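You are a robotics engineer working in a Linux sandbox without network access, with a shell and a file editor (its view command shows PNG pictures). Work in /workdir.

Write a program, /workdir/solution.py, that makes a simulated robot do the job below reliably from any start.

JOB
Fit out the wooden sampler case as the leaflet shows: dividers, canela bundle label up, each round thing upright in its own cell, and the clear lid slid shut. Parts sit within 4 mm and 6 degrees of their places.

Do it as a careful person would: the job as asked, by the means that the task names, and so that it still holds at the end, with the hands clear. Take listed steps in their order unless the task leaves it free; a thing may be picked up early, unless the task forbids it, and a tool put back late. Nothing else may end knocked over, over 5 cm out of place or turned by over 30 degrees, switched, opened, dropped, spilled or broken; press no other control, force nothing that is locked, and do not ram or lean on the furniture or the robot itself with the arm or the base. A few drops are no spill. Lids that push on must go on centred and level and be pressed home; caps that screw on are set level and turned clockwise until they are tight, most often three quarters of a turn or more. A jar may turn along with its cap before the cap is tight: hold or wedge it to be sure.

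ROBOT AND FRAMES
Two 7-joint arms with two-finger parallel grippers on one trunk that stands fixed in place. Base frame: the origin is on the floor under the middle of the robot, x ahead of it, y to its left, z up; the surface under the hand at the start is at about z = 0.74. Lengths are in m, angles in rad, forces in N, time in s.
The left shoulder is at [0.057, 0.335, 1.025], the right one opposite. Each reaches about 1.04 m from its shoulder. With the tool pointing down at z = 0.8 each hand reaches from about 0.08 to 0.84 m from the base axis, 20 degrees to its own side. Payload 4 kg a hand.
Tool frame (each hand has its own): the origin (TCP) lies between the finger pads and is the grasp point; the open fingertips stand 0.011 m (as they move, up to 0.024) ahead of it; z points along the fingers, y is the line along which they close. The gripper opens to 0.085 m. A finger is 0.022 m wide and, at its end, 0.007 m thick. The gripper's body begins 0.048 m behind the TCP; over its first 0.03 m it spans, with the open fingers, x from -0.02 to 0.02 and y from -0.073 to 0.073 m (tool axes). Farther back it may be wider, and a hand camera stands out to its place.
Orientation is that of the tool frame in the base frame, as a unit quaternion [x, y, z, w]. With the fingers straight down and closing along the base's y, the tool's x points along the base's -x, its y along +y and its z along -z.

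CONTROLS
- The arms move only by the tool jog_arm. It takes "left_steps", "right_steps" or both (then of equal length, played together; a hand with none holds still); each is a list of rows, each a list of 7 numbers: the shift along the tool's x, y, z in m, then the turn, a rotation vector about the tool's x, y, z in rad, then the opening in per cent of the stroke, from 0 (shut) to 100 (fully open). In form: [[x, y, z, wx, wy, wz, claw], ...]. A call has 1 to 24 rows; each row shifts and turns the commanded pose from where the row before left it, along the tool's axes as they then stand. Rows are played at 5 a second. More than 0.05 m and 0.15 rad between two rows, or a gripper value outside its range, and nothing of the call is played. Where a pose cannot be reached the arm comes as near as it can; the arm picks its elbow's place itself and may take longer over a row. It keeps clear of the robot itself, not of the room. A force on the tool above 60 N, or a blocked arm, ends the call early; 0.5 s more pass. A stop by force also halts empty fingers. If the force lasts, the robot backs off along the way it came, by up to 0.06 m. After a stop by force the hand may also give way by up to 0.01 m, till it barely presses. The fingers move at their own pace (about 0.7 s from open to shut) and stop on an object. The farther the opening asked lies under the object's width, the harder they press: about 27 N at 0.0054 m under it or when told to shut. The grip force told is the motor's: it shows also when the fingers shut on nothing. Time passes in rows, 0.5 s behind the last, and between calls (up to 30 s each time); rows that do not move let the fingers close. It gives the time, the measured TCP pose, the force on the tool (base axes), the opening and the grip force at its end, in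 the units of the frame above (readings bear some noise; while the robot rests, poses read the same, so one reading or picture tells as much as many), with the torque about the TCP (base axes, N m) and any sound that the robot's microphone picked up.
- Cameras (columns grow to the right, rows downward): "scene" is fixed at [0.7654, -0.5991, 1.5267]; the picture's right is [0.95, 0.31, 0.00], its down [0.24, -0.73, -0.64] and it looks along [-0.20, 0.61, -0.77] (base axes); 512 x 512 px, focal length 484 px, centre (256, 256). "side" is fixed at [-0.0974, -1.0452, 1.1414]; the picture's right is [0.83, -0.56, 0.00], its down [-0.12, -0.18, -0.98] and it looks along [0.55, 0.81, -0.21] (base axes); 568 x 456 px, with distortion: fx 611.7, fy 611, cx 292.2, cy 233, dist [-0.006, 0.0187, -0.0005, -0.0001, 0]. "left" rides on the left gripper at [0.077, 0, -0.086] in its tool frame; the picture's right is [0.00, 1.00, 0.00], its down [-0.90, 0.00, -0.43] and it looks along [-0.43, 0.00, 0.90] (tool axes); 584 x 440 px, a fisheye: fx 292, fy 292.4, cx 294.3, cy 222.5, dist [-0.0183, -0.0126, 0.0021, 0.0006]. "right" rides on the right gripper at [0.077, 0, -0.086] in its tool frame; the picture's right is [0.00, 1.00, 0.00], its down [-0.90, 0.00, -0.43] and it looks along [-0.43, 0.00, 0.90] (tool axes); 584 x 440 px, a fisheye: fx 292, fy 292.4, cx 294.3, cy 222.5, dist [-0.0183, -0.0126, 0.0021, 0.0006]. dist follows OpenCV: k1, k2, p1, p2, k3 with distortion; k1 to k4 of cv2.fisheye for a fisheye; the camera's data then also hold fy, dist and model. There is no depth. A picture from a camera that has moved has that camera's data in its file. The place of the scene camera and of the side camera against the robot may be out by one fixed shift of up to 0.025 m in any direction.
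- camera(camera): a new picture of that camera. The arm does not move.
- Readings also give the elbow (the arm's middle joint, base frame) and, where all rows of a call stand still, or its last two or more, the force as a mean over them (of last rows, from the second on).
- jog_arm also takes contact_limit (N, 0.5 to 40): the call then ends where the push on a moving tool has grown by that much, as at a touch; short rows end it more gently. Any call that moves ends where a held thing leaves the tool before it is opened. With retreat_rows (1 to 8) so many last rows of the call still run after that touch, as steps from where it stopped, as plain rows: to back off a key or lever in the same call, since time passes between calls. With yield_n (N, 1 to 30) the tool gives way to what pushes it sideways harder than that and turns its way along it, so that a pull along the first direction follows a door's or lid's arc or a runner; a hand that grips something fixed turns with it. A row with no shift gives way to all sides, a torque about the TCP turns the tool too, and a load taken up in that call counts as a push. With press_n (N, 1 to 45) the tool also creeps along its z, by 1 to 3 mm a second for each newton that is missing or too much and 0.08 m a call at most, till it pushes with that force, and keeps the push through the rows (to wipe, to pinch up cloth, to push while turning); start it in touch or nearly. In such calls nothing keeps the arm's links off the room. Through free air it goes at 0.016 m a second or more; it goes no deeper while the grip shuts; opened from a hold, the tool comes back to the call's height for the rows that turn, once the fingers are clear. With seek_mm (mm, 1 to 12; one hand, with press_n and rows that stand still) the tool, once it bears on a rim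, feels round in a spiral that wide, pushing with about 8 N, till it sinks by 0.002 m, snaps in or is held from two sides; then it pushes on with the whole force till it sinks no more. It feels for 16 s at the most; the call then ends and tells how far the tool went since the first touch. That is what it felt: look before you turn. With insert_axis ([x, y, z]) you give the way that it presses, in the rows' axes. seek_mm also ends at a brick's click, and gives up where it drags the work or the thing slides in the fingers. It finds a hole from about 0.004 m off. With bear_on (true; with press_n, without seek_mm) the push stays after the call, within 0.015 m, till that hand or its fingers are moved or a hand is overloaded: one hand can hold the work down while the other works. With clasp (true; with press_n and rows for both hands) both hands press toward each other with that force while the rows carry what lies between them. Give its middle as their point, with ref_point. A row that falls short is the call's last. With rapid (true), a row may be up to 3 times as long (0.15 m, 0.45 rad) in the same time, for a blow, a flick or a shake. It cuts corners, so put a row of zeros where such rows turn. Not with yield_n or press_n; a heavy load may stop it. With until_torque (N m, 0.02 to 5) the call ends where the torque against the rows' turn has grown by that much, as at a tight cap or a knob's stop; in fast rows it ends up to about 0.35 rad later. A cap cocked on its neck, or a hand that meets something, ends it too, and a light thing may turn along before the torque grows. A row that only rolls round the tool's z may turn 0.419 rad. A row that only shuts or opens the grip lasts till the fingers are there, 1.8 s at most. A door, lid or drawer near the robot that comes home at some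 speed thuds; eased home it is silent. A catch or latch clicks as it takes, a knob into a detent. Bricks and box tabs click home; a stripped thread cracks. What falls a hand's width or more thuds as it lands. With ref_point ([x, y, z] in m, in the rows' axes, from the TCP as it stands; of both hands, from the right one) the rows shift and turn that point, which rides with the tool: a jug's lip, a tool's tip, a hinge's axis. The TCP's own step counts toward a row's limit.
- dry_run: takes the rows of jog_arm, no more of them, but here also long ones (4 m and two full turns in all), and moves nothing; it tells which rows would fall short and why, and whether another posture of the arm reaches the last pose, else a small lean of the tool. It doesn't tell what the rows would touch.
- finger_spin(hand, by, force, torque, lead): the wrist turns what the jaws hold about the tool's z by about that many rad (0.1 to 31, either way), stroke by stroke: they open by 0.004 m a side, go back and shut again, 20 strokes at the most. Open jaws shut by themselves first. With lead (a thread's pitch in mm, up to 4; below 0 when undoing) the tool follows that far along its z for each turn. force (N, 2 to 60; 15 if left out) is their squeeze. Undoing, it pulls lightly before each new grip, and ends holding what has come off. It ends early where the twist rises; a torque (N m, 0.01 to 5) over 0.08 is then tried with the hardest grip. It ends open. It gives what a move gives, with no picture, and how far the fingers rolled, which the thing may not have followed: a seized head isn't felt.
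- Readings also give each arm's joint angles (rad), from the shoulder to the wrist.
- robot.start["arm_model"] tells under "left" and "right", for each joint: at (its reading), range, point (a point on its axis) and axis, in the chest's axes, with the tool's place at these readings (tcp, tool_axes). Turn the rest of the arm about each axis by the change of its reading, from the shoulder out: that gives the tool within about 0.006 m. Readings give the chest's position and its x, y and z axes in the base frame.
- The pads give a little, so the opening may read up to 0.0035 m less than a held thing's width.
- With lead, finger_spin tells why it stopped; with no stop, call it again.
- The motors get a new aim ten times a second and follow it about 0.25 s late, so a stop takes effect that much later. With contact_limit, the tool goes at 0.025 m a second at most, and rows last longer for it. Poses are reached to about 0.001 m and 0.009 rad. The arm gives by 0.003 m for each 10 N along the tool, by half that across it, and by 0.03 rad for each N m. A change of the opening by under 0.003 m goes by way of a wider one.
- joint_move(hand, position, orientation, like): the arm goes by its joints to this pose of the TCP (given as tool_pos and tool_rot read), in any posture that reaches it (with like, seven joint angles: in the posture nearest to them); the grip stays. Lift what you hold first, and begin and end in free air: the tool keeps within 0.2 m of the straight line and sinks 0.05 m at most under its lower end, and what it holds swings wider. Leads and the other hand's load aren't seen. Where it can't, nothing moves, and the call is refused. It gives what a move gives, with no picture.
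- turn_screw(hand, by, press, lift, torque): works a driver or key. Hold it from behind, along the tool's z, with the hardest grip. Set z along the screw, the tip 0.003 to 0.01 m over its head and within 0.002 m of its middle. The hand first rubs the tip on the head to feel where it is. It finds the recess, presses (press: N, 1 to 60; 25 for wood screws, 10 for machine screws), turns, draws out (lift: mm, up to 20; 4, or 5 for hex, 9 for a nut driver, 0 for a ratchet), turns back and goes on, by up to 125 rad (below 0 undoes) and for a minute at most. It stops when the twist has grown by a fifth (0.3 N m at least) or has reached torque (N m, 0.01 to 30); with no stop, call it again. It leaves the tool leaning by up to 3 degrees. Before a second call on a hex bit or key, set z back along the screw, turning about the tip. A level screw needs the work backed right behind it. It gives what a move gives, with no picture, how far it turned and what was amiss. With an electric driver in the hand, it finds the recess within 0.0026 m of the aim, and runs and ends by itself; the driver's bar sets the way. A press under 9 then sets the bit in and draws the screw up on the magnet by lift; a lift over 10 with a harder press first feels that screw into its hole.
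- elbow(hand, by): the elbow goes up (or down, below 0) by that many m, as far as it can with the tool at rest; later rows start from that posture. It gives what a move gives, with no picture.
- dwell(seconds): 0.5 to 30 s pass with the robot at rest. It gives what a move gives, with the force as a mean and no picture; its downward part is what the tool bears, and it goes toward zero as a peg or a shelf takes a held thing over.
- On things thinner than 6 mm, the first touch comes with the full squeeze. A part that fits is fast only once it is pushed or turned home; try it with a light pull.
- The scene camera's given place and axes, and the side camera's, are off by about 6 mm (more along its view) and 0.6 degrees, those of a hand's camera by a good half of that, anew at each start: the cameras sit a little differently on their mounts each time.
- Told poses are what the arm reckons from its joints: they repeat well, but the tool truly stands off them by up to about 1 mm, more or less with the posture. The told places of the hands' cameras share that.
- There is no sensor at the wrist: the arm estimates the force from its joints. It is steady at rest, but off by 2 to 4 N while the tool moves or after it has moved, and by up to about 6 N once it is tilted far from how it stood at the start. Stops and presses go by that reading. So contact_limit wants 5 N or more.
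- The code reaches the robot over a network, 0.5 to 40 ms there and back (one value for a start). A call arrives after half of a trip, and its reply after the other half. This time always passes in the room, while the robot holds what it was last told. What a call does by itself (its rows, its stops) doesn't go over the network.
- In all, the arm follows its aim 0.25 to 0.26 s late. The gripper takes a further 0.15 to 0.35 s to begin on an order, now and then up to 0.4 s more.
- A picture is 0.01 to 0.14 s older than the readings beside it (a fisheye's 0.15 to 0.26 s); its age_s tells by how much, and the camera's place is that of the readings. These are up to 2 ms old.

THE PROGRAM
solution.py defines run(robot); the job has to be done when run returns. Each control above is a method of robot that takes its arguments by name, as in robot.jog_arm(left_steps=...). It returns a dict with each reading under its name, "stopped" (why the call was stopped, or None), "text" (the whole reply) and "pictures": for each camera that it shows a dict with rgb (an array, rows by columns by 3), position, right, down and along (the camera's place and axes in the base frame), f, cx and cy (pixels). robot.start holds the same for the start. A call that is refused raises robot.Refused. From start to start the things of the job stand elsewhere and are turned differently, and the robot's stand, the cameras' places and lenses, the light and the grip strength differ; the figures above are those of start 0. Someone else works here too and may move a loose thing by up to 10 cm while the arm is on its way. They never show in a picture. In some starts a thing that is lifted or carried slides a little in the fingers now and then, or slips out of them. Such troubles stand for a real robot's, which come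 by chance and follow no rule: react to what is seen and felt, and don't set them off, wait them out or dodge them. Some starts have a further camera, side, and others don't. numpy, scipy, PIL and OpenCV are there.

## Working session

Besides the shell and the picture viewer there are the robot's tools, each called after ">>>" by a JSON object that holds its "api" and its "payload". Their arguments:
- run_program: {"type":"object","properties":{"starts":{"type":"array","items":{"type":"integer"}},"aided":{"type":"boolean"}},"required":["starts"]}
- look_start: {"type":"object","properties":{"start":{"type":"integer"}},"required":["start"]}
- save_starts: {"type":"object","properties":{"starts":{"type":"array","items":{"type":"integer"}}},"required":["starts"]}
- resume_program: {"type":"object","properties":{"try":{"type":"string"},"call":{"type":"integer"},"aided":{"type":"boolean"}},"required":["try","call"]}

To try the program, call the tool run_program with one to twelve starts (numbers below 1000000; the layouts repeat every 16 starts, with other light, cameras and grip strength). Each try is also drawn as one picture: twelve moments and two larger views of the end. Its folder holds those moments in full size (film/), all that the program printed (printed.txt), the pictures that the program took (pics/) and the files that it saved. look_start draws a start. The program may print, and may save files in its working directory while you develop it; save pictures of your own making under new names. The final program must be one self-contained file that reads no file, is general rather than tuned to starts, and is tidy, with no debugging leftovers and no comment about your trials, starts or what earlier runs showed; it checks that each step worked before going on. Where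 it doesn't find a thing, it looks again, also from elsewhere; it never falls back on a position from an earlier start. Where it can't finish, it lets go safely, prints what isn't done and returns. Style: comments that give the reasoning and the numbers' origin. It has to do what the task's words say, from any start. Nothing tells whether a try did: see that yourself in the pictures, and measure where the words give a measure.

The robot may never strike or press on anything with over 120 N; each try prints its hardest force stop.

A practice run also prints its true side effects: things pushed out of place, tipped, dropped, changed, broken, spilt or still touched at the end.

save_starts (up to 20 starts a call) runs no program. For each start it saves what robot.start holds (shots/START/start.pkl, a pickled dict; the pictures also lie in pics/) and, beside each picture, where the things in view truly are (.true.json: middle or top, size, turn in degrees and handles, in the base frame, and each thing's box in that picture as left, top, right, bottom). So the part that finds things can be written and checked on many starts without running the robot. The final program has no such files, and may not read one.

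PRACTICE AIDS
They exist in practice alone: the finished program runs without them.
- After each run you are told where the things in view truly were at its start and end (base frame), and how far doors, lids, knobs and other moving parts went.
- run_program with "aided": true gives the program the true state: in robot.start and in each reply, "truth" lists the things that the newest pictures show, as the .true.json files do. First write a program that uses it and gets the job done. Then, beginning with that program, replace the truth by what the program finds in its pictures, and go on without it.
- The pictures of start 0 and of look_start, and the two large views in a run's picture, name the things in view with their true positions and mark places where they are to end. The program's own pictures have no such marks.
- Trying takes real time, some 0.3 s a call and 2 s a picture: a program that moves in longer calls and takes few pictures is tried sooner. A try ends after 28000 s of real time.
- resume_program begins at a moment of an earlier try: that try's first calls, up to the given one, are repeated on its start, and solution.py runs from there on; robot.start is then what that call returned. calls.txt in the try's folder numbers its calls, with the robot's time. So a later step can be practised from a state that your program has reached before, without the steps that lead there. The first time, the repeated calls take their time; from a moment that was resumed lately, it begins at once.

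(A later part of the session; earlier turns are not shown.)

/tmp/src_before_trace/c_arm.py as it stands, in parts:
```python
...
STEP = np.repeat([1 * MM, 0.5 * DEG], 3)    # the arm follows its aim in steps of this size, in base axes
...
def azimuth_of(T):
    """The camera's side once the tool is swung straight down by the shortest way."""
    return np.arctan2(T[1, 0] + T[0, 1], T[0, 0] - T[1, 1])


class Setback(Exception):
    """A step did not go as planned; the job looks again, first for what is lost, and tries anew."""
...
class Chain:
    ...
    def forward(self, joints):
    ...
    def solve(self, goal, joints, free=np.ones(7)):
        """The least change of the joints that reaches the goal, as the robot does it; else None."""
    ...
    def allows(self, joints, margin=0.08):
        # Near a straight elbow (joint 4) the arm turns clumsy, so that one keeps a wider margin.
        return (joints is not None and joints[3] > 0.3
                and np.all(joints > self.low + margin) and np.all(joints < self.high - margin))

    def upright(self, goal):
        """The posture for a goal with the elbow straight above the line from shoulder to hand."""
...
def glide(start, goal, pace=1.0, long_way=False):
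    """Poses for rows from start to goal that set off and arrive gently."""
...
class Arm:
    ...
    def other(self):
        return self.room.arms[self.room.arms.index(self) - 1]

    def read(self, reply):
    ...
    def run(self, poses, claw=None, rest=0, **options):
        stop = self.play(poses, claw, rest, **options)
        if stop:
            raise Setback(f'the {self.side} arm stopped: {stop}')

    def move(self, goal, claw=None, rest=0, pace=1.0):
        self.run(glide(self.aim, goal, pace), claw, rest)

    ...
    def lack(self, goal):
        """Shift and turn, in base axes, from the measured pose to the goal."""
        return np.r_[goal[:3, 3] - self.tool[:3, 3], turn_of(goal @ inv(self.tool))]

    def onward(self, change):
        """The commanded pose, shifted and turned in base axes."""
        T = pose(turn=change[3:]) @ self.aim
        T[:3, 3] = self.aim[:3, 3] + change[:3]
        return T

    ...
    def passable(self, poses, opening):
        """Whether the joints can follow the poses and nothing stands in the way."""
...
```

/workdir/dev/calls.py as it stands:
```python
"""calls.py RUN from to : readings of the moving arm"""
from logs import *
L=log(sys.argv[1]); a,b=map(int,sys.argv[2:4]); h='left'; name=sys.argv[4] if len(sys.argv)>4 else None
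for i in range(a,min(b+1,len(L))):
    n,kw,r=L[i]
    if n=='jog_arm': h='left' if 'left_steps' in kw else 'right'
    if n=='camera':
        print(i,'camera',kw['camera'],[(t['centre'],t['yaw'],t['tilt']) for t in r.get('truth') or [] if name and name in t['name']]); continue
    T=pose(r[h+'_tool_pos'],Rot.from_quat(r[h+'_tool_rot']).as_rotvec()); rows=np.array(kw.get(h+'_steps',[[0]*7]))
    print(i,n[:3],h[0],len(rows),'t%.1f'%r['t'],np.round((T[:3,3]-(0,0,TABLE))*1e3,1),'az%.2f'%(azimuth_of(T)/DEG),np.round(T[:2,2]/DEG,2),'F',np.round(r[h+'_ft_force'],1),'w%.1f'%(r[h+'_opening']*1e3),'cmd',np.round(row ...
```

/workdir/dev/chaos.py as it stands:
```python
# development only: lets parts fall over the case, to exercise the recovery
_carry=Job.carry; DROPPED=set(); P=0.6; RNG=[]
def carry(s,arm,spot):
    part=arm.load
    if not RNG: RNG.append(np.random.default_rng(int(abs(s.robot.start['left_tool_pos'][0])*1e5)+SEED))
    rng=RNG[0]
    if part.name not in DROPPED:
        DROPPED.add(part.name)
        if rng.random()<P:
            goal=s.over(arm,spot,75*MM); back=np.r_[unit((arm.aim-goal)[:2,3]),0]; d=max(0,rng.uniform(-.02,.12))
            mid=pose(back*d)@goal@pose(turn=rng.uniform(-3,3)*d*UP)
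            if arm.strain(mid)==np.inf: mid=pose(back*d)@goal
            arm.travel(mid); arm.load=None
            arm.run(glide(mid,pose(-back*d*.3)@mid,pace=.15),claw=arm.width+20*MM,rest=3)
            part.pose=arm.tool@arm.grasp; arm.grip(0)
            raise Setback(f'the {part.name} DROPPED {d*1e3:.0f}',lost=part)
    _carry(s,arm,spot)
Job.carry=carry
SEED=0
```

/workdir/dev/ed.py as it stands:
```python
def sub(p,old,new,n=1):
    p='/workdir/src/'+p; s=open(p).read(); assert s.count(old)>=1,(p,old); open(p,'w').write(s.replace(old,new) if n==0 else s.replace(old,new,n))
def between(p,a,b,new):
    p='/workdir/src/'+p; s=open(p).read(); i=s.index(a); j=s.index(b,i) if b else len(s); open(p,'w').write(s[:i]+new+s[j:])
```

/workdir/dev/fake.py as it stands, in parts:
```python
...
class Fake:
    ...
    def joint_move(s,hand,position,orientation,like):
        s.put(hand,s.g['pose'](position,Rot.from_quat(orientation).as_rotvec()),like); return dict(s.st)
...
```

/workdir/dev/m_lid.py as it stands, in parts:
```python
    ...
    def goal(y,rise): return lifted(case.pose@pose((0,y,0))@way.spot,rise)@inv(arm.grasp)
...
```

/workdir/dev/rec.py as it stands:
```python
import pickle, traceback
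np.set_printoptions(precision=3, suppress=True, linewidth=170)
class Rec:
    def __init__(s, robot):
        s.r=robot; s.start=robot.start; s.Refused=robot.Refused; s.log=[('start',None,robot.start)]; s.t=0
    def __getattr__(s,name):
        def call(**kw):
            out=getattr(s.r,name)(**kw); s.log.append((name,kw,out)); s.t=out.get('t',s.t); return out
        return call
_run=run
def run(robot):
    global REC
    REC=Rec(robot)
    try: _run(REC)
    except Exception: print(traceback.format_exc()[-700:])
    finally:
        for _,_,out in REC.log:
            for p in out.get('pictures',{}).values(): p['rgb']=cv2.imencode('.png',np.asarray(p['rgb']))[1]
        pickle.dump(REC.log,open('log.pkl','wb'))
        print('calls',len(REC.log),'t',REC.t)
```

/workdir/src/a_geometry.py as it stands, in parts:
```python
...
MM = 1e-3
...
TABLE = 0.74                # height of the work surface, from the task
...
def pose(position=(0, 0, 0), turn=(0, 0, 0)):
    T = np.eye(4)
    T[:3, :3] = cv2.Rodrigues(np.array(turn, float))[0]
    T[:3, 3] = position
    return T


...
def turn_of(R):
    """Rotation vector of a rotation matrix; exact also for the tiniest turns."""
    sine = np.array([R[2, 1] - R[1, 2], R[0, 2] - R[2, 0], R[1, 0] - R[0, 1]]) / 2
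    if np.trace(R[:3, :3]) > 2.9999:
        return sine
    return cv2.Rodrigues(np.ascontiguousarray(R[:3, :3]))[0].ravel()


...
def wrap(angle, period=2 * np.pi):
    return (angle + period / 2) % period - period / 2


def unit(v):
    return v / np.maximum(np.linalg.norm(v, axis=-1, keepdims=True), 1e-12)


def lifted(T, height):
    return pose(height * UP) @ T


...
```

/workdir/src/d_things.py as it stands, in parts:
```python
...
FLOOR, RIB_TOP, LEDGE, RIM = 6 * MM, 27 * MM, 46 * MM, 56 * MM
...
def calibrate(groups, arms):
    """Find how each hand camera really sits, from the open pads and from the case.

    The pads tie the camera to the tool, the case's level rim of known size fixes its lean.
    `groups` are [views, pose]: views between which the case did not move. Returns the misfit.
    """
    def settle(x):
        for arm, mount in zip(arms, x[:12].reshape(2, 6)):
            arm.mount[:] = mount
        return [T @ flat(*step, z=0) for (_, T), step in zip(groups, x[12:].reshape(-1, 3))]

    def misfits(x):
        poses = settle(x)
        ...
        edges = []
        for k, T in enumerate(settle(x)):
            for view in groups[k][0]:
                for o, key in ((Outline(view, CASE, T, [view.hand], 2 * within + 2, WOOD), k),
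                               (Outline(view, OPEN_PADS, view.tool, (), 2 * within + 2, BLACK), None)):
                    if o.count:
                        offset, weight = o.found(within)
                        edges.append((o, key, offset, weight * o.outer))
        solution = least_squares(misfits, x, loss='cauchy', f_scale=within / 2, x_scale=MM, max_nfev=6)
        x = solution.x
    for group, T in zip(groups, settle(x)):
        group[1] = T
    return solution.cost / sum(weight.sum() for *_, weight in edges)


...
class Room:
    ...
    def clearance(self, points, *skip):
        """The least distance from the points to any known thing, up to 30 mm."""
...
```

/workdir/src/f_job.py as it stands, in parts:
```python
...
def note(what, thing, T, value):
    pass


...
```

```bash
cd /workdir/dev; cat > /tmp/e3.py <<'E'
import sys; sys.path.insert(0,'/workdir/dev')
from ed import *
between('c_arm.py','    def passable(self, poses, opening):',None,'''    def passable(self, poses, opening, postures=None):
        """Whether the joints can follow the poses, as rows or else in these postures, with nothing in the way."""
        others, joints = self.other.links(self.other.joints), self.joints
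        # The elbow is about 0.07 m thick, and the left one works close to the room's wall.
        elbow_limit = max(self.room.area[3] - 0.085, self.links(joints)[0, 1] + 0.005)
        # An end that is close to something must not bar the way to or from it.
        ends = [self.room.clearance(self.points(T, opening), self.load) for T in [self.aim, *poses[-1:]]]
        margin = min(8 * MM, min(ends[0], max(ends[-1], 2 * MM)) - 1.5 * MM)
        for k, T in enumerate(poses):
            joints = self.chain.solve(T, joints) if postures is None else postures[k]
            if not self.chain.allows(joints, margin=0.02):
                return False
            links, points = self.links(joints), self.points(T, opening)
            if np.linalg.norm(links[:, None] - others, axis=2).min() < 0.16 or links[0, 1] > elbow_limit:
                return False
            if self.room.clearance(points, self.load) < margin or postures is not None and points[:, 2].min() < TABLE + RIM:
                return False
        return True

    def above(self, T, height):
        """T, raised until all of hand and load are at least so high over the table."""
        lowest = self.points(T, 0)[:, 2].min()
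        return lifted(T, max(0, TABLE + height - lowest))

    def route(self, goal, opening):
        """Poses for rows that lead to a goal over the top of things, or None. The case, the tallest, is 56 mm high."""
        start, end = self.above(self.aim, 0.075), self.above(goal, 0.075)
        routes = [[start, end]]
        # Else turn the hand in one place, where there is room for the camera to swing.
        for hub in (end[:3, 3], start[:3, 3], (0.48, 0.5 * self.shoulder[1], max(start[2, 3], end[2, 3]))):
            routes.append([start, *(pose(hub - T[:3, 3]) @ T for T in (start, end)), end])
        for route, long_way in itertools.product(routes, (False, True)):
            poses = []
            for a, b in zip([self.aim] + route, route + [goal]):
                if not np.allclose(a, b, atol=1e-4):
                    poses += glide(a, b, long_way=long_way and abs(wrap(azimuth_of(a) - azimuth_of(b))) > 0.05)
            if self.passable(poses, opening):
                return poses
        return None

    def travel(self, goal, claw=None):
        """Go to a goal in free air: by rows if they can get there, else by the joints first."""
        opening = max(self.opening, self.claw if claw is None else claw)
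        poses = self.route(goal, opening)
        for via in (None, goal):
            if poses is None and self.straighten(via):
                poses = self.route(goal, opening)
        if poses is not None:
            self.run(poses, claw, rest=2)
        if poses is None or np.any(np.abs(self.lack(goal)) > 8 * STEP):
            self.aim = self.aim if poses is None else self.tool
            self.missed.append(goal)
            raise Setback(f'the {self.side} arm finds no way to its goal')
        # After a stop the commanded pose is known only to a step; readings in free air mend that.
        self.aim = self.onward(-0.3 * self.lack(self.aim))

    def straighten(self, goal=None):
        """Put the elbow back on top, on the spot or over a goal. Returns whether the joints moved.

        Rows let the elbow drift, until it nears the wall or the joints' ranges run out.
        """
        for height in (0.09, 0.16):
            self.move(self.above(self.aim, height))
            T = self.aim if goal is None else self.above(goal, height)
            joints = self.chain.upright(T)
            if not self.chain.allows(joints) or np.abs(joints - self.joints).max() < 0.15:
                return False
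            postures = np.linspace(self.joints, joints, 20)
            if self.passable([self.chain.forward(posture)[0] for posture in postures], self.opening, postures):
                turn = turn_of(T)
                angle = np.linalg.norm(turn)
                try:
                    self.read(self.robot.joint_move(
                        hand=self.side, position=T[:3, 3].tolist(), like=joints.tolist(),
                        orientation=[*(unit(turn) * np.sin(angle / 2)).tolist(), float(np.cos(angle / 2))]))
                except self.robot.Refused:
                    return False
                self.aim = T
                return True
        return False
''')
E
python3 /tmp/e3.py; grep -n "height=" ../src/*.py; cat ../src/a_geometry.py | sed -n 1,75p; cut -c1-110 ../runs/026_start132/printed.txt | sed -n 1,80p
```

```text
import functools
import itertools

import cv2
import numpy as np
from scipy.optimize import least_squares
from scipy.spatial import ConvexHull
from scipy.spatial.transform import Rotation

MM = 1e-3
DEG = np.pi / 180
TABLE = 0.74                # height of the work surface, from the task
UP = np.array([0., 0., 1.])


# ---------------------------------------------------------------- poses (4 x 4 matrices)

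def pose(position=(0, 0, 0), turn=(0, 0, 0)):
    T = np.eye(4)
    T[:3, :3] = cv2.Rodrigues(np.array(turn, float))[0]
    T[:3, 3] = position
    return T


def flat(x, y, yaw=0.0, z=TABLE):
    return pose((x, y, z), (0, 0, yaw))


def nudge(twist):
    return pose(twist[:3], twist[3:])


def stacked(turns, point, places):
    """An array of poses with these turns, which put a point of the thing at these places."""
    poses = np.tile(np.eye(4), (len(places), 1, 1))
    poses[:, :3, :3], poses[:, :3, 3] = turns.as_matrix(), places - turns.apply(point)
    return poses


def inv(T):
    out = np.eye(4)
    out[:3, :3] = T[:3, :3].T
    out[:3, 3] = -T[:3, 3] @ T[:3, :3]
    return out


def apply(T, points):
    return np.asarray(points) @ T[:3, :3].T + T[:3, 3]


def turn_of(R):
    """Rotation vector of a rotation matrix; exact also for the tiniest turns."""
    sine = np.array([R[2, 1] - R[1, 2], R[0, 2] - R[2, 0], R[1, 0] - R[0, 1]]) / 2
    if np.trace(R[:3, :3]) > 2.9999:
        return sine
    return cv2.Rodrigues(np.ascontiguousarray(R[:3, :3]))[0].ravel()


def twist_of(T):
    return np.r_[T[:3, 3], turn_of(T)]


def yaw_of(T):
    return np.arctan2(T[1, 0], T[0, 0])


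def wrap(angle, period=2 * np.pi):
    return (angle + period / 2) % period - period / 2


def unit(v):
    return v / np.maximum(np.linalg.norm(v, axis=-1, keepdims=True), 1e-12)


def lifted(T, height):
case [[0.7, 1.0], [0.82, 1.0]]
misfit 0.051
Setback: the plain long divider DROPPED 0. 75
   83 located  plain long d  err[  0.6   0.0   0.6] yaw   -0 tilt 90/90
  pinch right w24 lean 0 spare 16 [-0. -1.  0.] [25. -1. 12.]
Setback: the slotted long divider DROPPED 55. 147
  155 located  slotted long  err[  1.3  -0.1  -1.1] yaw    0 tilt 82/83
  pinch left w24 lean 0 spare 16 [0.11 0.99 0.  ] [-25.   1.  12.]
Setback: the left short divider DROPPED 82. 212
  219 located  left short d  err[ -0.9   0.5   0.3] yaw   -0 tilt 92/92
  pinch left w24 lean 0 spare 16 [ 0.04 -1.    0.  ] [24. -1. 12.]
Setback: the copal tin DROPPED 91. 302
  310 located  copal tin     err[  0.1   0.6  -0.2] yaw   -1 tilt 90/90
  pinch left w33 lean 0 spare 4 [-1.   -0.04  0.  ] [10.  0. 16.]
  331 located  copal tin     err[  0.1   0.2  -0.3] yaw   -0 tilt 90/90
  pinch left w38 lean 0 spare 16 [-0.84 -0.22 -0.5 ] [-4. -1. 17.]
Setback: no free way for the left arm. 338
Setback: no free way for the left arm. 339
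Setback: the mirra tin DROPPED 8. 375
  384 located  mirra tin     err[ -0.9  -0.3   0.5] yaw   12 tilt 0/0
Setback: the rosa tin DROPPED 54. 401
  410 located  rosa tin      err[  0.4   1.2  -0.5] yaw   12 tilt 180/180
  423 located  rosa tin      err[ -0.9  -0.5  -0.5] yaw    9 tilt 180/180
  pinch left w38 lean 0 spare 4 [-0.5   0.    0.87] [0. 0. 3.]
Setback: no free way for the left arm. 430
Setback: no free way for the left arm. 431
Setback: no free way for the left arm. 432
  486 located  rosa tin      err[ -0.1   0.3   0.4] yaw    1 tilt 90/90
  pinch left w33 lean 0 spare 16 [-0.82 -0.57  0.  ] [-4. -2. 16.]
  506 located  rosa tin      err[  0.1   0.9   0.7] yaw    0 tilt 90/90
  pinch left w38 lean 0 spare 16 [-0.87  0.   -0.5 ] [-4.  0. 17.]
Setback: no free way for the left arm. 515
Setback: the champa tub DROPPED 44. 549
  558 located  champa tub    err[  0.5  -0.8  -0.5] yaw    0 tilt 90/90
  pinch left w36 lean 0 spare 16 [0.84 0.48 0.26] [ 4.  3. 19.]
  582 located  champa tub    err[  0.5   0.4  -0.8] yaw    1 tilt 90/90
  pinch right w36 lean 0 spare 16 [ 0.61 -0.61 -0.5 ] [ 4. -4. 19.]
Setback: the pino tub DROPPED 0. 645
  653 located  pino tub      err[  0.3  -0.6   0.5] yaw   28 tilt 0/0
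Setback: the lid DROPPED 99. 679
  687 located  lid           err[  0.2   1.6   9.1] yaw    0 tilt 0/8
  pinch left w15 lean 0 spare 16 [ 0.03  0.   -1.  ] [25.  0.  6.]
The case is fitted out and shut.
calls 744 t 1652.8
```

```bash
cd /workdir/dev; python3 calls.py 026_start132 432 487 rosa | cut -c1-170; awk '$1>=430 && $1<=487' ../runs/026_start132/notes.txt
```

```text
432 jog l 24 t976.6 [355.5 251.8 108.4] az47.80 [33.13 36.93] F [-2.1  0.7  0.7] w37.7 cmd [  23.3 -126.3   99.3]  
433 jog l 7 t979.2 [351.6 266.4  56.1] az47.92 [33.29 36.65] F [-1.2 -0.1  1.7] w37.7 cmd [-41.2 -11.5  34. ]  
434 jog l 3 t980.4 [353.4 266.6  55.7] az47.92 [33.3  36.74] F [-2.6 -1.   1.7] w37.7 cmd [0.3 0.7 0.6]  
435 jog l 3 t981.5 [352.3 266.4  55.8] az47.92 [33.29 36.65] F [-1.2  0.6  0.3] w37.7 cmd [-0.3 -0.6 -0.5]  
436 jog l 19 t984.9 [352.2 266.2  31. ] az47.92 [33.3  36.74] F [-1.1  0.1  3.2] w37.7 cmd [-29.9  -0.   17.3] stopped in row 14 (left hand): the force on the tool change
437 jog l 1 t986.0 [352.2 266.2  31. ] az47.92 [33.3  36.74] F [-1.2 -0.2  2.8] w54.5 cmd [0. 0. 0.]  
438 jog l 5 t988.5 [329.7 240.6  50.6] az47.92 [33.3  36.74] F [-1.1  1.7  1.5] w54.5 cmd [  0.   0. -40.]  
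439 jog l 7 t990.4 [328.7 241.1  86.2] az47.92 [33.3  36.74] F [-2.  -0.1  0.4] w54.5 cmd [ 30.8   0.1 -17.9]  
440 jog l 24 t996.3 [370.  239.9 193.2] az0.00 [ 0.   -0.11] F [ 0.9 -0.7  1.3] w85.3 cmd [  5.6  87.9 -14.4]  
441 jog l 5 t997.8 [297.3 290.2 193.6] az0.00 [-0.11 -0.11] F [ 1.1 -1.3  1.5] w85.3 cmd [-73.2 -50.    0. ]  
442 camera left [([0.373, 0.29, 0.759], -42.0, 90)]
443 jog l 8 t1000.0 [390.5 242.1 133.2] az-30.13 [0.2 0.3] F [-1.1  0.7  2.1] w85.3 cmd [100.2  27.3  59.9]  
444 camera left [([0.373, 0.29, 0.759], -42.0, 90)]
445 jog l 13 t1006.5 [386.6 342.1  93.7] az29.91 [-0.33 -0.09] F [-0.1 -1.1  1.3] w85.3 cmd [ -8.8 -94.9  41. ]  
446 camera left [([0.363, 0.181, 0.759], 71.0, 90), ([0.463, -0.687, 0.753], -90.0, 0)]
447 jog l 24 t1011.9 [362.9 248.9  99. ] az-135.08 [ 0.04 -0.11] F [-0.7 -0.1  1.1] w85.3 cmd [37.5 55.1 -6.1]  
448 jog l 6 t1013.6 [360.4 240.   92.2] az-149.87 [ 0.03 -0.11] F [0.5 1.2 2.6] w85.3 cmd [ 7.2 -5.   6.3]  
449 camera left [([0.362, 0.175, 0.759], 71.0, 90)]
450 jog l 24 t1023.5 [370.6 303.2  99.3] az14.93 [0.23 0.03] F [ 0.5 -1.1  0.1] w85.3 cmd [-39.7 -20.5  -6.5]  
451 jog l 14 t1026.8 [374.9 333.1  90.7] az90.00 [-0.    0.32] F [1.4 0.2 1.5] w85.3 cmd [ 23.  -14.7   8.7]  
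452 camera left [([0.362, 0.175, 0.759], 71.0, 90)]
453 jog l 24 t1032.2 [374.5 254.4  99.7] az-75.21 [0.23 0.11] F [0.2 1.2 0.3] w85.3 cmd [-10.7  53.4  -8.7]  
454 jog l 6 t1033.9 [374.2 246.8  90.2] az-90.16 [ 0.32 -0.  ] F [-0.9  0.2  1.7] w85.3 cmd [7.  1.3 8.7]  
455 camera left [([0.362, 0.175, 0.759], 71.0, 90)]
456 jog r 16 t1042.4 [ 480.6 -258.8  311.3] az90.32 [-0.08 -0.08] F [-1.5 -0.3 -0.7] w84.7 cmd [ 259.6 -131.1    0.7]  
457 jog r 1 t1043.1 [ 480.7 -258.9  311.3] az90.32 [-0.08 -0.08] F [-1.1 -0.2 -0.4] w84.7 cmd [0. 0. 0.]  
458 joi r 1 t1044.5 [ 480.4 -259.5  310.5] az90.32 [-0.08 -0.08] F [-2.  -0.7  0.2] w84.7 cmd [0. 0. 0.]  
459 jog r 2 t1045.4 [ 480.4 -259.4  310.4] az90.32 [-0.08 -0.08] F [-2.6 -0.9 -0.3] w84.7 cmd [0. 0. 0.]  
460 camera right [([0.362, 0.175, 0.759], 71.0, 90)]
461 jog l 11 t1048.2 [480.6 219.3 310.2] az-90.00 [-0.08 -0.08] F [-1.4 -0.7  0.7] w85.3 cmd [  26.9 -106.  -219.5]  
462 jog l 1 t1048.9 [480.6 219.3 310.1] az-90.00 [-0.08 -0.08] F [-1.  -0.5  0.8] w85.3 cmd [0. 0. 0.]  
463 joi l 1 t1051.5 [480.3 219.7 310.4] az-90.00 [-0.32  0.16] F [-0.4 -0.8  0.6] w85.3 cmd [0. 0. 0.]  
464 jog l 2 t1052.4 [480.4 219.8 310.2] az-90.00 [-0.32  0.16] F [-1.  -0.8  1. ] w85.3 cmd [0. 0. 0.]  
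465 camera left [([0.362, 0.175, 0.759], 71.0, 90)]
466 jog l 16 t1056.2 [469.8 220.  310.2] az0.00 [ 0.   -0.11] F [-0.8  0.3  1.2] w85.3 cmd [-6.2  6.7  0.1]  
467 jog l 1 t1056.9 [469.8 220.  310.2] az0.00 [ 0.   -0.11] F [-1.4  0.7  1.1] w85.3 cmd [0. 0. 0.]  
468 joi l 1 t1058.3 [469.8 219.6 310.1] az0.00 [ 0.   -0.11] F [-0.4  0.4  0.5] w85.3 cmd [0. 0. 0.]  
469 jog l 2 t1059.2 [469.7 219.6 310.1] az0.00 [ 0.   -0.11] F [-0.4  0.3  0.6] w85.3 cmd [0. 0. 0.]  
470 camera left [([0.362, 0.175, 0.759], 71.0, 90)]
471 jog l 8 t1061.3 [399.4 380.3 310.2] az0.00 [ 0.   -0.23] F [ 0.1 -0.3  1.7] w85.3 cmd [ -69.9 -160.     0. ]  
472 jog r 16 t1065.1 [ 500.1 -110.   310. ] az0.34 [-0.11 -0.11] F [-2.4 -0.8 -0.2] w84.7 cmd [112.9 -75.8   0.4]  
473 jog r 1 t1065.8 [ 500.1 -110.1  310.2] az0.34 [-0.11 -0.11] F [-2.2 -0.8 -0.2] w84.7 cmd [0. 0. 0.]  
474 joi r 1 t1067.1 [ 500.2 -110.3  310.3] az0.23 [ 0.   -0.11] F [-0.2  0.1 -1. ] w84.7 cmd [0. 0. 0.]  
475 jog r 2 t1068.0 [ 500.1 -110.1  310.1] az0.34 [-0.11 -0.11] F [-0.5 -0.1 -1.5] w84.7 cmd [0. 0. 0.]  
476 camera right [([0.362, 0.175, 0.759], 71.0, 90)]
477 jog r 15 t1071.7 [ 359.7 -560.2  309.9] az-0.11 [0.   0.11] F [-1.2  0.6 -0.9] w84.7 cmd [-140.5  449.9    0.2]  
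478 jog l 17 t1075.6 [360.8 220.1  89.9] az90.16 [-0.    0.16] F [0.8 0.4 2.9] w85.3 cmd [-122.    84.7  219.6]  
479 camera left [([0.362, 0.175, 0.759], 71.0, 90), ([0.463, -0.687, 0.753], -90.0, 0)]
480 jog l 24 t1081.1 [360.6 141.1  98.7] az-74.89 [0.05 0.25] F [-0.5  1.8  1.6] w85.3 cmd [-10.6  53.4  -8.9]  
481 jog l 6 t1082.8 [359.9 134.1  90. ] az-89.68 [0.08 0.24] F [0.8 0.4 1.9] w85.3 cmd [7.  1.3 8.7]  
482 camera left [([0.362, 0.175, 0.759], 71.0, 90), ([0.463, -0.687, 0.753], -90.0, 0)]
483 jog l 13 t1089.2 [344.4 210.5 113.4] az-150.20 [ 0.03 -0.11] F [ 0.2 -2.5  0.7] w85.3 cmd [-58.9  46.2 -23. ]  
484 camera left [([0.362, 0.175, 0.759], 71.0, 90), ([0.463, -0.687, 0.753], -90.0, 0)]
485 jog l 21 t1094.0 [408.9 177.1  92.8] az-30.27 [-0. -0.] F [0.6 0.4 0.8] w85.3 cmd [ 24. -55.  20.]  
486 camera left [([0.362, 0.175, 0.759], 71.0, 90), ([0.463, -0.687, 0.753], -90.0, 0)]
487 jog l 18 t1105.6 [361.4 175.5  83.5] az-107.98 [0. 0.] F [0.8 0.7 1. ] w49.3 cmd [-16.4  40.7  10. ]  
430 SETBACK no free way for the left arm
431 SETBACK no free way for the left arm
444 trace    rosa tin     0.594 d[ -0.2  -0.6   0.4   0.3   0.0  -4.9] err[ -0.1   0.0   1.1] yaw    1 tilt 90/90
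449 trace    rosa tin     0.114 d[  0.8  -0.4  32.9 -138.0 -114.9   1.5] err[-67.2  17.0 -93.8] yaw  -23 tilt 90/91
455 trace    rosa tin     0.116 d[ 16.6  -1.0  20.4  13.1 -89.6 -12.0] err[ 20.6 -65.0  94.1] yaw  -24 tilt 90/90
482 trace    rosa tin     0.461 d[ -6.2  16.6  19.3 -45.0 115.2 -124.4] err[  0.1  -0.4   0.5] yaw    1 tilt 90/90
486 trace    rosa tin     0.490 d[  0.3  -0.3  -0.1  -0.4   0.3 -106.7] err[  0.5   0.7   0.4] yaw    2 tilt 90/89
486 located  rosa tin     0.000 d[  0.0   0.0   0.0   0.0   0.0   0.0] err[ -0.1   0.3   0.4] yaw    1 tilt 90/90
```

```bash
cd /workdir/dev; cat build.py; grep -n "note(\|print(" ../src/*.py | cut -c1-150; cat /workdir/src/b_camera.py | sed -n 1,40p
```

```text
"""build.py [main.py]: concatenates src/*.py (+ a dev main and the recorder) into solution.py"""
import sys,glob
final=len(sys.argv)<2
s=''.join(open(f).read() for f in sorted(glob.glob('/workdir/src/*.py')))
if not final:
    for f in sys.argv[1:]: s+='\n\n'+open(f).read()
    s+='\n\n'+open('/workdir/dev/rec.py').read()
open('/workdir/solution.py','w').write(s)
../src/d_things.py:294:        note('trace', part, part.pose if T is None else T, score)
../src/f_job.py:94:        print('case', np.round([[f[2] for f in w] for w in ways], 2).tolist())
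../src/f_job.py:97:        print('misfit %.3f' % calibrate([group, *groups], room.arms))
../src/f_job.py:108:        note('watch', thing, T, agree)
../src/f_job.py:127:        note('load%.2f' % still, part, T, agree)
../src/f_job.py:158:                note('located', part, part.pose, 0)
../src/f_job.py:167:        note('still', part, T, agree)
../src/f_job.py:174:                note('moved', part, T, agree)
../src/f_job.py:203:        note('watch', part, T, agree)
../src/f_job.py:261:        note('bias', part, seen, agree)
../src/f_job.py:333:            note('bed', self.room.case, self.room.case.pose, high / MM)
../src/f_job.py:462:            note('pushed', lid, lid.pose, short / MM)
../src/f_job.py:477:        note('felt', lid, lid.pose, high / MM)
../src/f_job.py:505:        note('dragged', case, end, arm.opening / MM)
../src/f_job.py:573:        print('  pinch', arm.side, 'w%.0f lean %.0f spare %.0f' % (width / MM, lean / DEG, spare / MM), np.round(grip[:3, 2], 2), 
../src/f_job.py:628:                print(part.name, way and round(way.cost, 1), 'site', site is not None and np.round([*site[:2, 3], yaw_of(site) / D
../src/f_job.py:661:            print(f'Setback: {trouble}.', len(REC.log))
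../src/f_job.py:688:def note(what, thing, T, value):
../src/f_job.py:698:    print('Not in place: ' + ', '.join(undone) + '.' if undone else 'The case is fitted out and shut.')


# ---------------------------------------------------------------- pictures

# The hand camera in the tool frame, from the task: its axes are right, down and along.
CAMERA = np.eye(4)
CAMERA[:3] = np.c_[(0, 1, 0), (-0.9021, 0, -0.4315), (-0.4315, 0, 0.9021), (0.077, 0, -0.086)]
MAT_HUE = np.array([-0.19, -0.19])      # log(R/G) and log(B/G) of the green mat in white light
# A colour is (tint, spread, gloss). The tint is log(R/G), log(B/G) and log(G) less those of the mat,
# as measured on the things themselves; gloss is how far toward white a highlight may pale it.
GREY = np.float32([0.21, 0.12, 0.3])
MAT = ((0, 0, -0.2), (0.1, 0.09, 0.9), 0)
WOOD = ((0.73, -0.36, -1.1), (0.14, 0.16, 0.7), 0.45)
END_GRAIN = ((0.6, -0.22, -0.6), (0.13, 0.15, 0.7), 0.4)      # takes in the dark ends of the lid's handle
BLACK = ((0.1, 0.1, -1.9), (0.6, 0.6, 0.7), 0)


class View:
    """One fisheye picture of a hand camera, with the way from the base frame into it."""

    def __init__(self, picture, tool, mount, gripper):
        self.tool, self.hand = tool, (gripper, tool)
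        self.mount = mount          # shared with the arm, so a calibration reaches older views too
        self.matches = {}
        self.focal = np.array([picture['f'], picture['fy']])
        self.centre = np.array([picture['cx'], picture['cy']])
        self.dist = picture['dist']
        self.rgb = np.asarray(picture['rgb'], np.float32)
        # Colours are taken against the mat in the same picture, which cancels cast and exposure.
        log = np.log(cv2.GaussianBlur(self.rgb, (0, 0), 0.7) + 4)
        tint = np.dstack([log[..., 0] - log[..., 1], log[..., 2] - log[..., 1], log[..., 1]])
        some = tint[::3, ::3].reshape(-1, 3)
        some = some[some[:, 2] > np.log(45)]
        mat = np.r_[MAT_HUE, np.log(150)]
        for reach in (0.16, 0.12, 0.08):
            near = some[np.linalg.norm(some[:, :2] - mat[:2], axis=1) < reach]
            if len(near) > 50:
                mat = np.median(near, 0)
        self.tint = (tint - mat).astype(np.float32)
        self.gain = 150 / np.exp(mat[2])
```

```bash
cd /workdir/dev; cat > /tmp/e4.py <<'E'
import sys; sys.path.insert(0,'/workdir/dev')
from ed import *
sub('f_job.py',"        print('case', np.round([[f[2] for f in w] for w in ways], 2).tolist())\n","        say('case', np.round([[f[2] for f in w] for w in ways], 2).tolist())\n")
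sub('f_job.py',"        print('misfit %.3f' % calibrate([group, *groups], room.arms))\n","        calibrate([group, *groups], room.arms)\n")
sub('f_job.py',"        print('  pinch'","        say('  pinch'")
sub('f_job.py',"                print(part.name, way and","                say(part.name, way and")
sub('f_job.py',"print(f'Setback: {trouble}.', len(REC.log))","print(f'Setback: {trouble}.')\n            say('   at', len(REC.log))")
sub('f_job.py',"def note(what, thing, T, value):\n    pass\n\n\n","")
sub('d_things.py',"`groups` are [views, pose]: views between which the case did not move. Returns the misfit.","`groups` are [views, pose]: views between which the case did not move; the poses are mended too.")
sub('d_things.py',"        solution = least_squares(misfits, x, loss='cauchy', f_scale=within / 2, x_scale=MM, max_nfev=6)\n        x = solution.x\n","        x = least_squares(misfits, x, loss='cauchy', f_scale=within / 2, x_scale=MM, max_nfev=6).x\n")
sub('d_things.py',"    return solution.cost / sum(weight.sum() for *_, weight in edges)\n","")
E
python3 /tmp/e4.py
cat > build.py <<'E'
"""build.py [main.py]: concatenates src/*.py (+ a dev main and the recorder) into solution.py"""
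import sys,glob,re
final=len(sys.argv)<2
s=''.join(open(f).read() for f in sorted(glob.glob('/workdir/src/*.py')))
if final:
    s=re.sub(r'(?m)^ *(note|say)\(.*\n','',s)
else:
    s=s.replace("print(f'Setback: {trouble}.')\n            say('   at', len(REC.log))","print(f'Setback: {trouble}.', len(REC.log))")
    s+='\n\nsay=print\n'
    for f in sys.argv[1:]: s+='\n\n'+open(f).read()
    s+='\n\n'+open('/workdir/dev/rec.py').read()
compile(s,'solution.py','exec')
open('/workdir/solution.py','w').write(s)
E
cat fake.py | head -30; cat rec.py
```

```text
"""A kinematics-only stand-in for the robot, for catching errors offline."""
import sys,pickle,numpy as np
from scipy.spatial.transform import Rotation as Rot
def lib(*extra):
    import glob
    g={'__name__':'sol'}; 
    for f in sorted(glob.glob('/workdir/src/*.py'))+list(extra): exec(compile(open(f).read(),f,'exec'),g)
    return g
class Fake:
    class Refused(Exception): pass
    def __init__(s,start,g):
        s.start=start; s.g=g; s.st={k:v for k,v in start.items() if k not in('pictures',)}; s.ch={h:g['Chain'](start,h) for h in('left','right')}; s.t=0
    def T(s,h): return s.g['pose'](s.st[h+'_tool_pos'],Rot.from_quat(s.st[h+'_tool_rot']).as_rotvec())
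    def put(s,h,T,q):
        s.st[h+'_tool_pos']=T[:3,3]; s.st[h+'_tool_rot']=Rot.from_matrix(T[:3,:3]).as_quat(); s.st[h+'_joint angles']=q
    def jog_arm(s,**kw):
        for h in('left','right'):
            for r in kw.get(h+'_steps',[]):
                assert np.linalg.norm(r[:3])<=0.05 and np.linalg.norm(r[3:6])<=0.15,r
                T=s.T(h)@s.g['nudge'](r[:6]); q=s.ch[h].solve(T,s.st[h+'_joint angles']); assert q is not None; s.put(h,T,q); s.t+=.2; s.st[h+'_opening']=r[6]*.00085
        s.t+=.5; s.st['t']=s.t; return dict(s.st)
    def joint_move(s,hand,position,orientation,like):
        s.put(hand,s.g['pose'](position,Rot.from_quat(orientation).as_rotvec()),like); return dict(s.st)
    def camera(s,camera): return {'pictures':s.start['pictures']}
if __name__=='__main__':
    np.set_printoptions(precision=3,suppress=True,linewidth=170)
    g=lib(sys.argv[1])
    for n in map(int,sys.argv[2:]):
        r=Fake(pickle.load(open(f'/workdir/shots/{n}/start.pkl','rb')),g); g['run'](r); print(n,'t',r.t)
import pickle, traceback
np.set_printoptions(precision=3, suppress=True, linewidth=170)
class Rec:
    def __init__(s, robot):
        s.r=robot; s.start=robot.start; s.Refused=robot.Refused; s.log=[('start',None,robot.start)]; s.t=0
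    def __getattr__(s,name):
        def call(**kw):
            out=getattr(s.r,name)(**kw); s.log.append((name,kw,out)); s.t=out.get('t',s.t); return out
        return call
_run=run
def run(robot):
    global REC
    REC=Rec(robot)
    try: _run(REC)
    except Exception: print(traceback.format_exc()[-700:])
    finally:
        for _,_,out in REC.log:
            for p in out.get('pictures',{}).values(): p['rgb']=cv2.imencode('.png',np.asarray(p['rgb']))[1]
        pickle.dump(REC.log,open('log.pkl','wb'))
        print('calls',len(REC.log),'t',REC.t)
```

```bash
cd /workdir/dev; sed -i "s/g={'__name__':'sol'}; $/g={'__name__':'sol','note':lambda *a:None,'say':print}/" fake.py; sed -n 4,9p fake.py; python3 build.py && python3 -c "
import ast;ast.parse(open('/workdir/solution.py').read())"; wc -l ../solution.py; python3 build.py notes.py chaos.py
```

```text
def lib(*extra):
    import glob
    g={'__name__':'sol','note':lambda *a:None,'say':print}
    for f in sorted(glob.glob('/workdir/src/*.py'))+list(extra): exec(compile(open(f).read(),f,'exec'),g)
    return g
class Fake:
2336 ../solution.py
```

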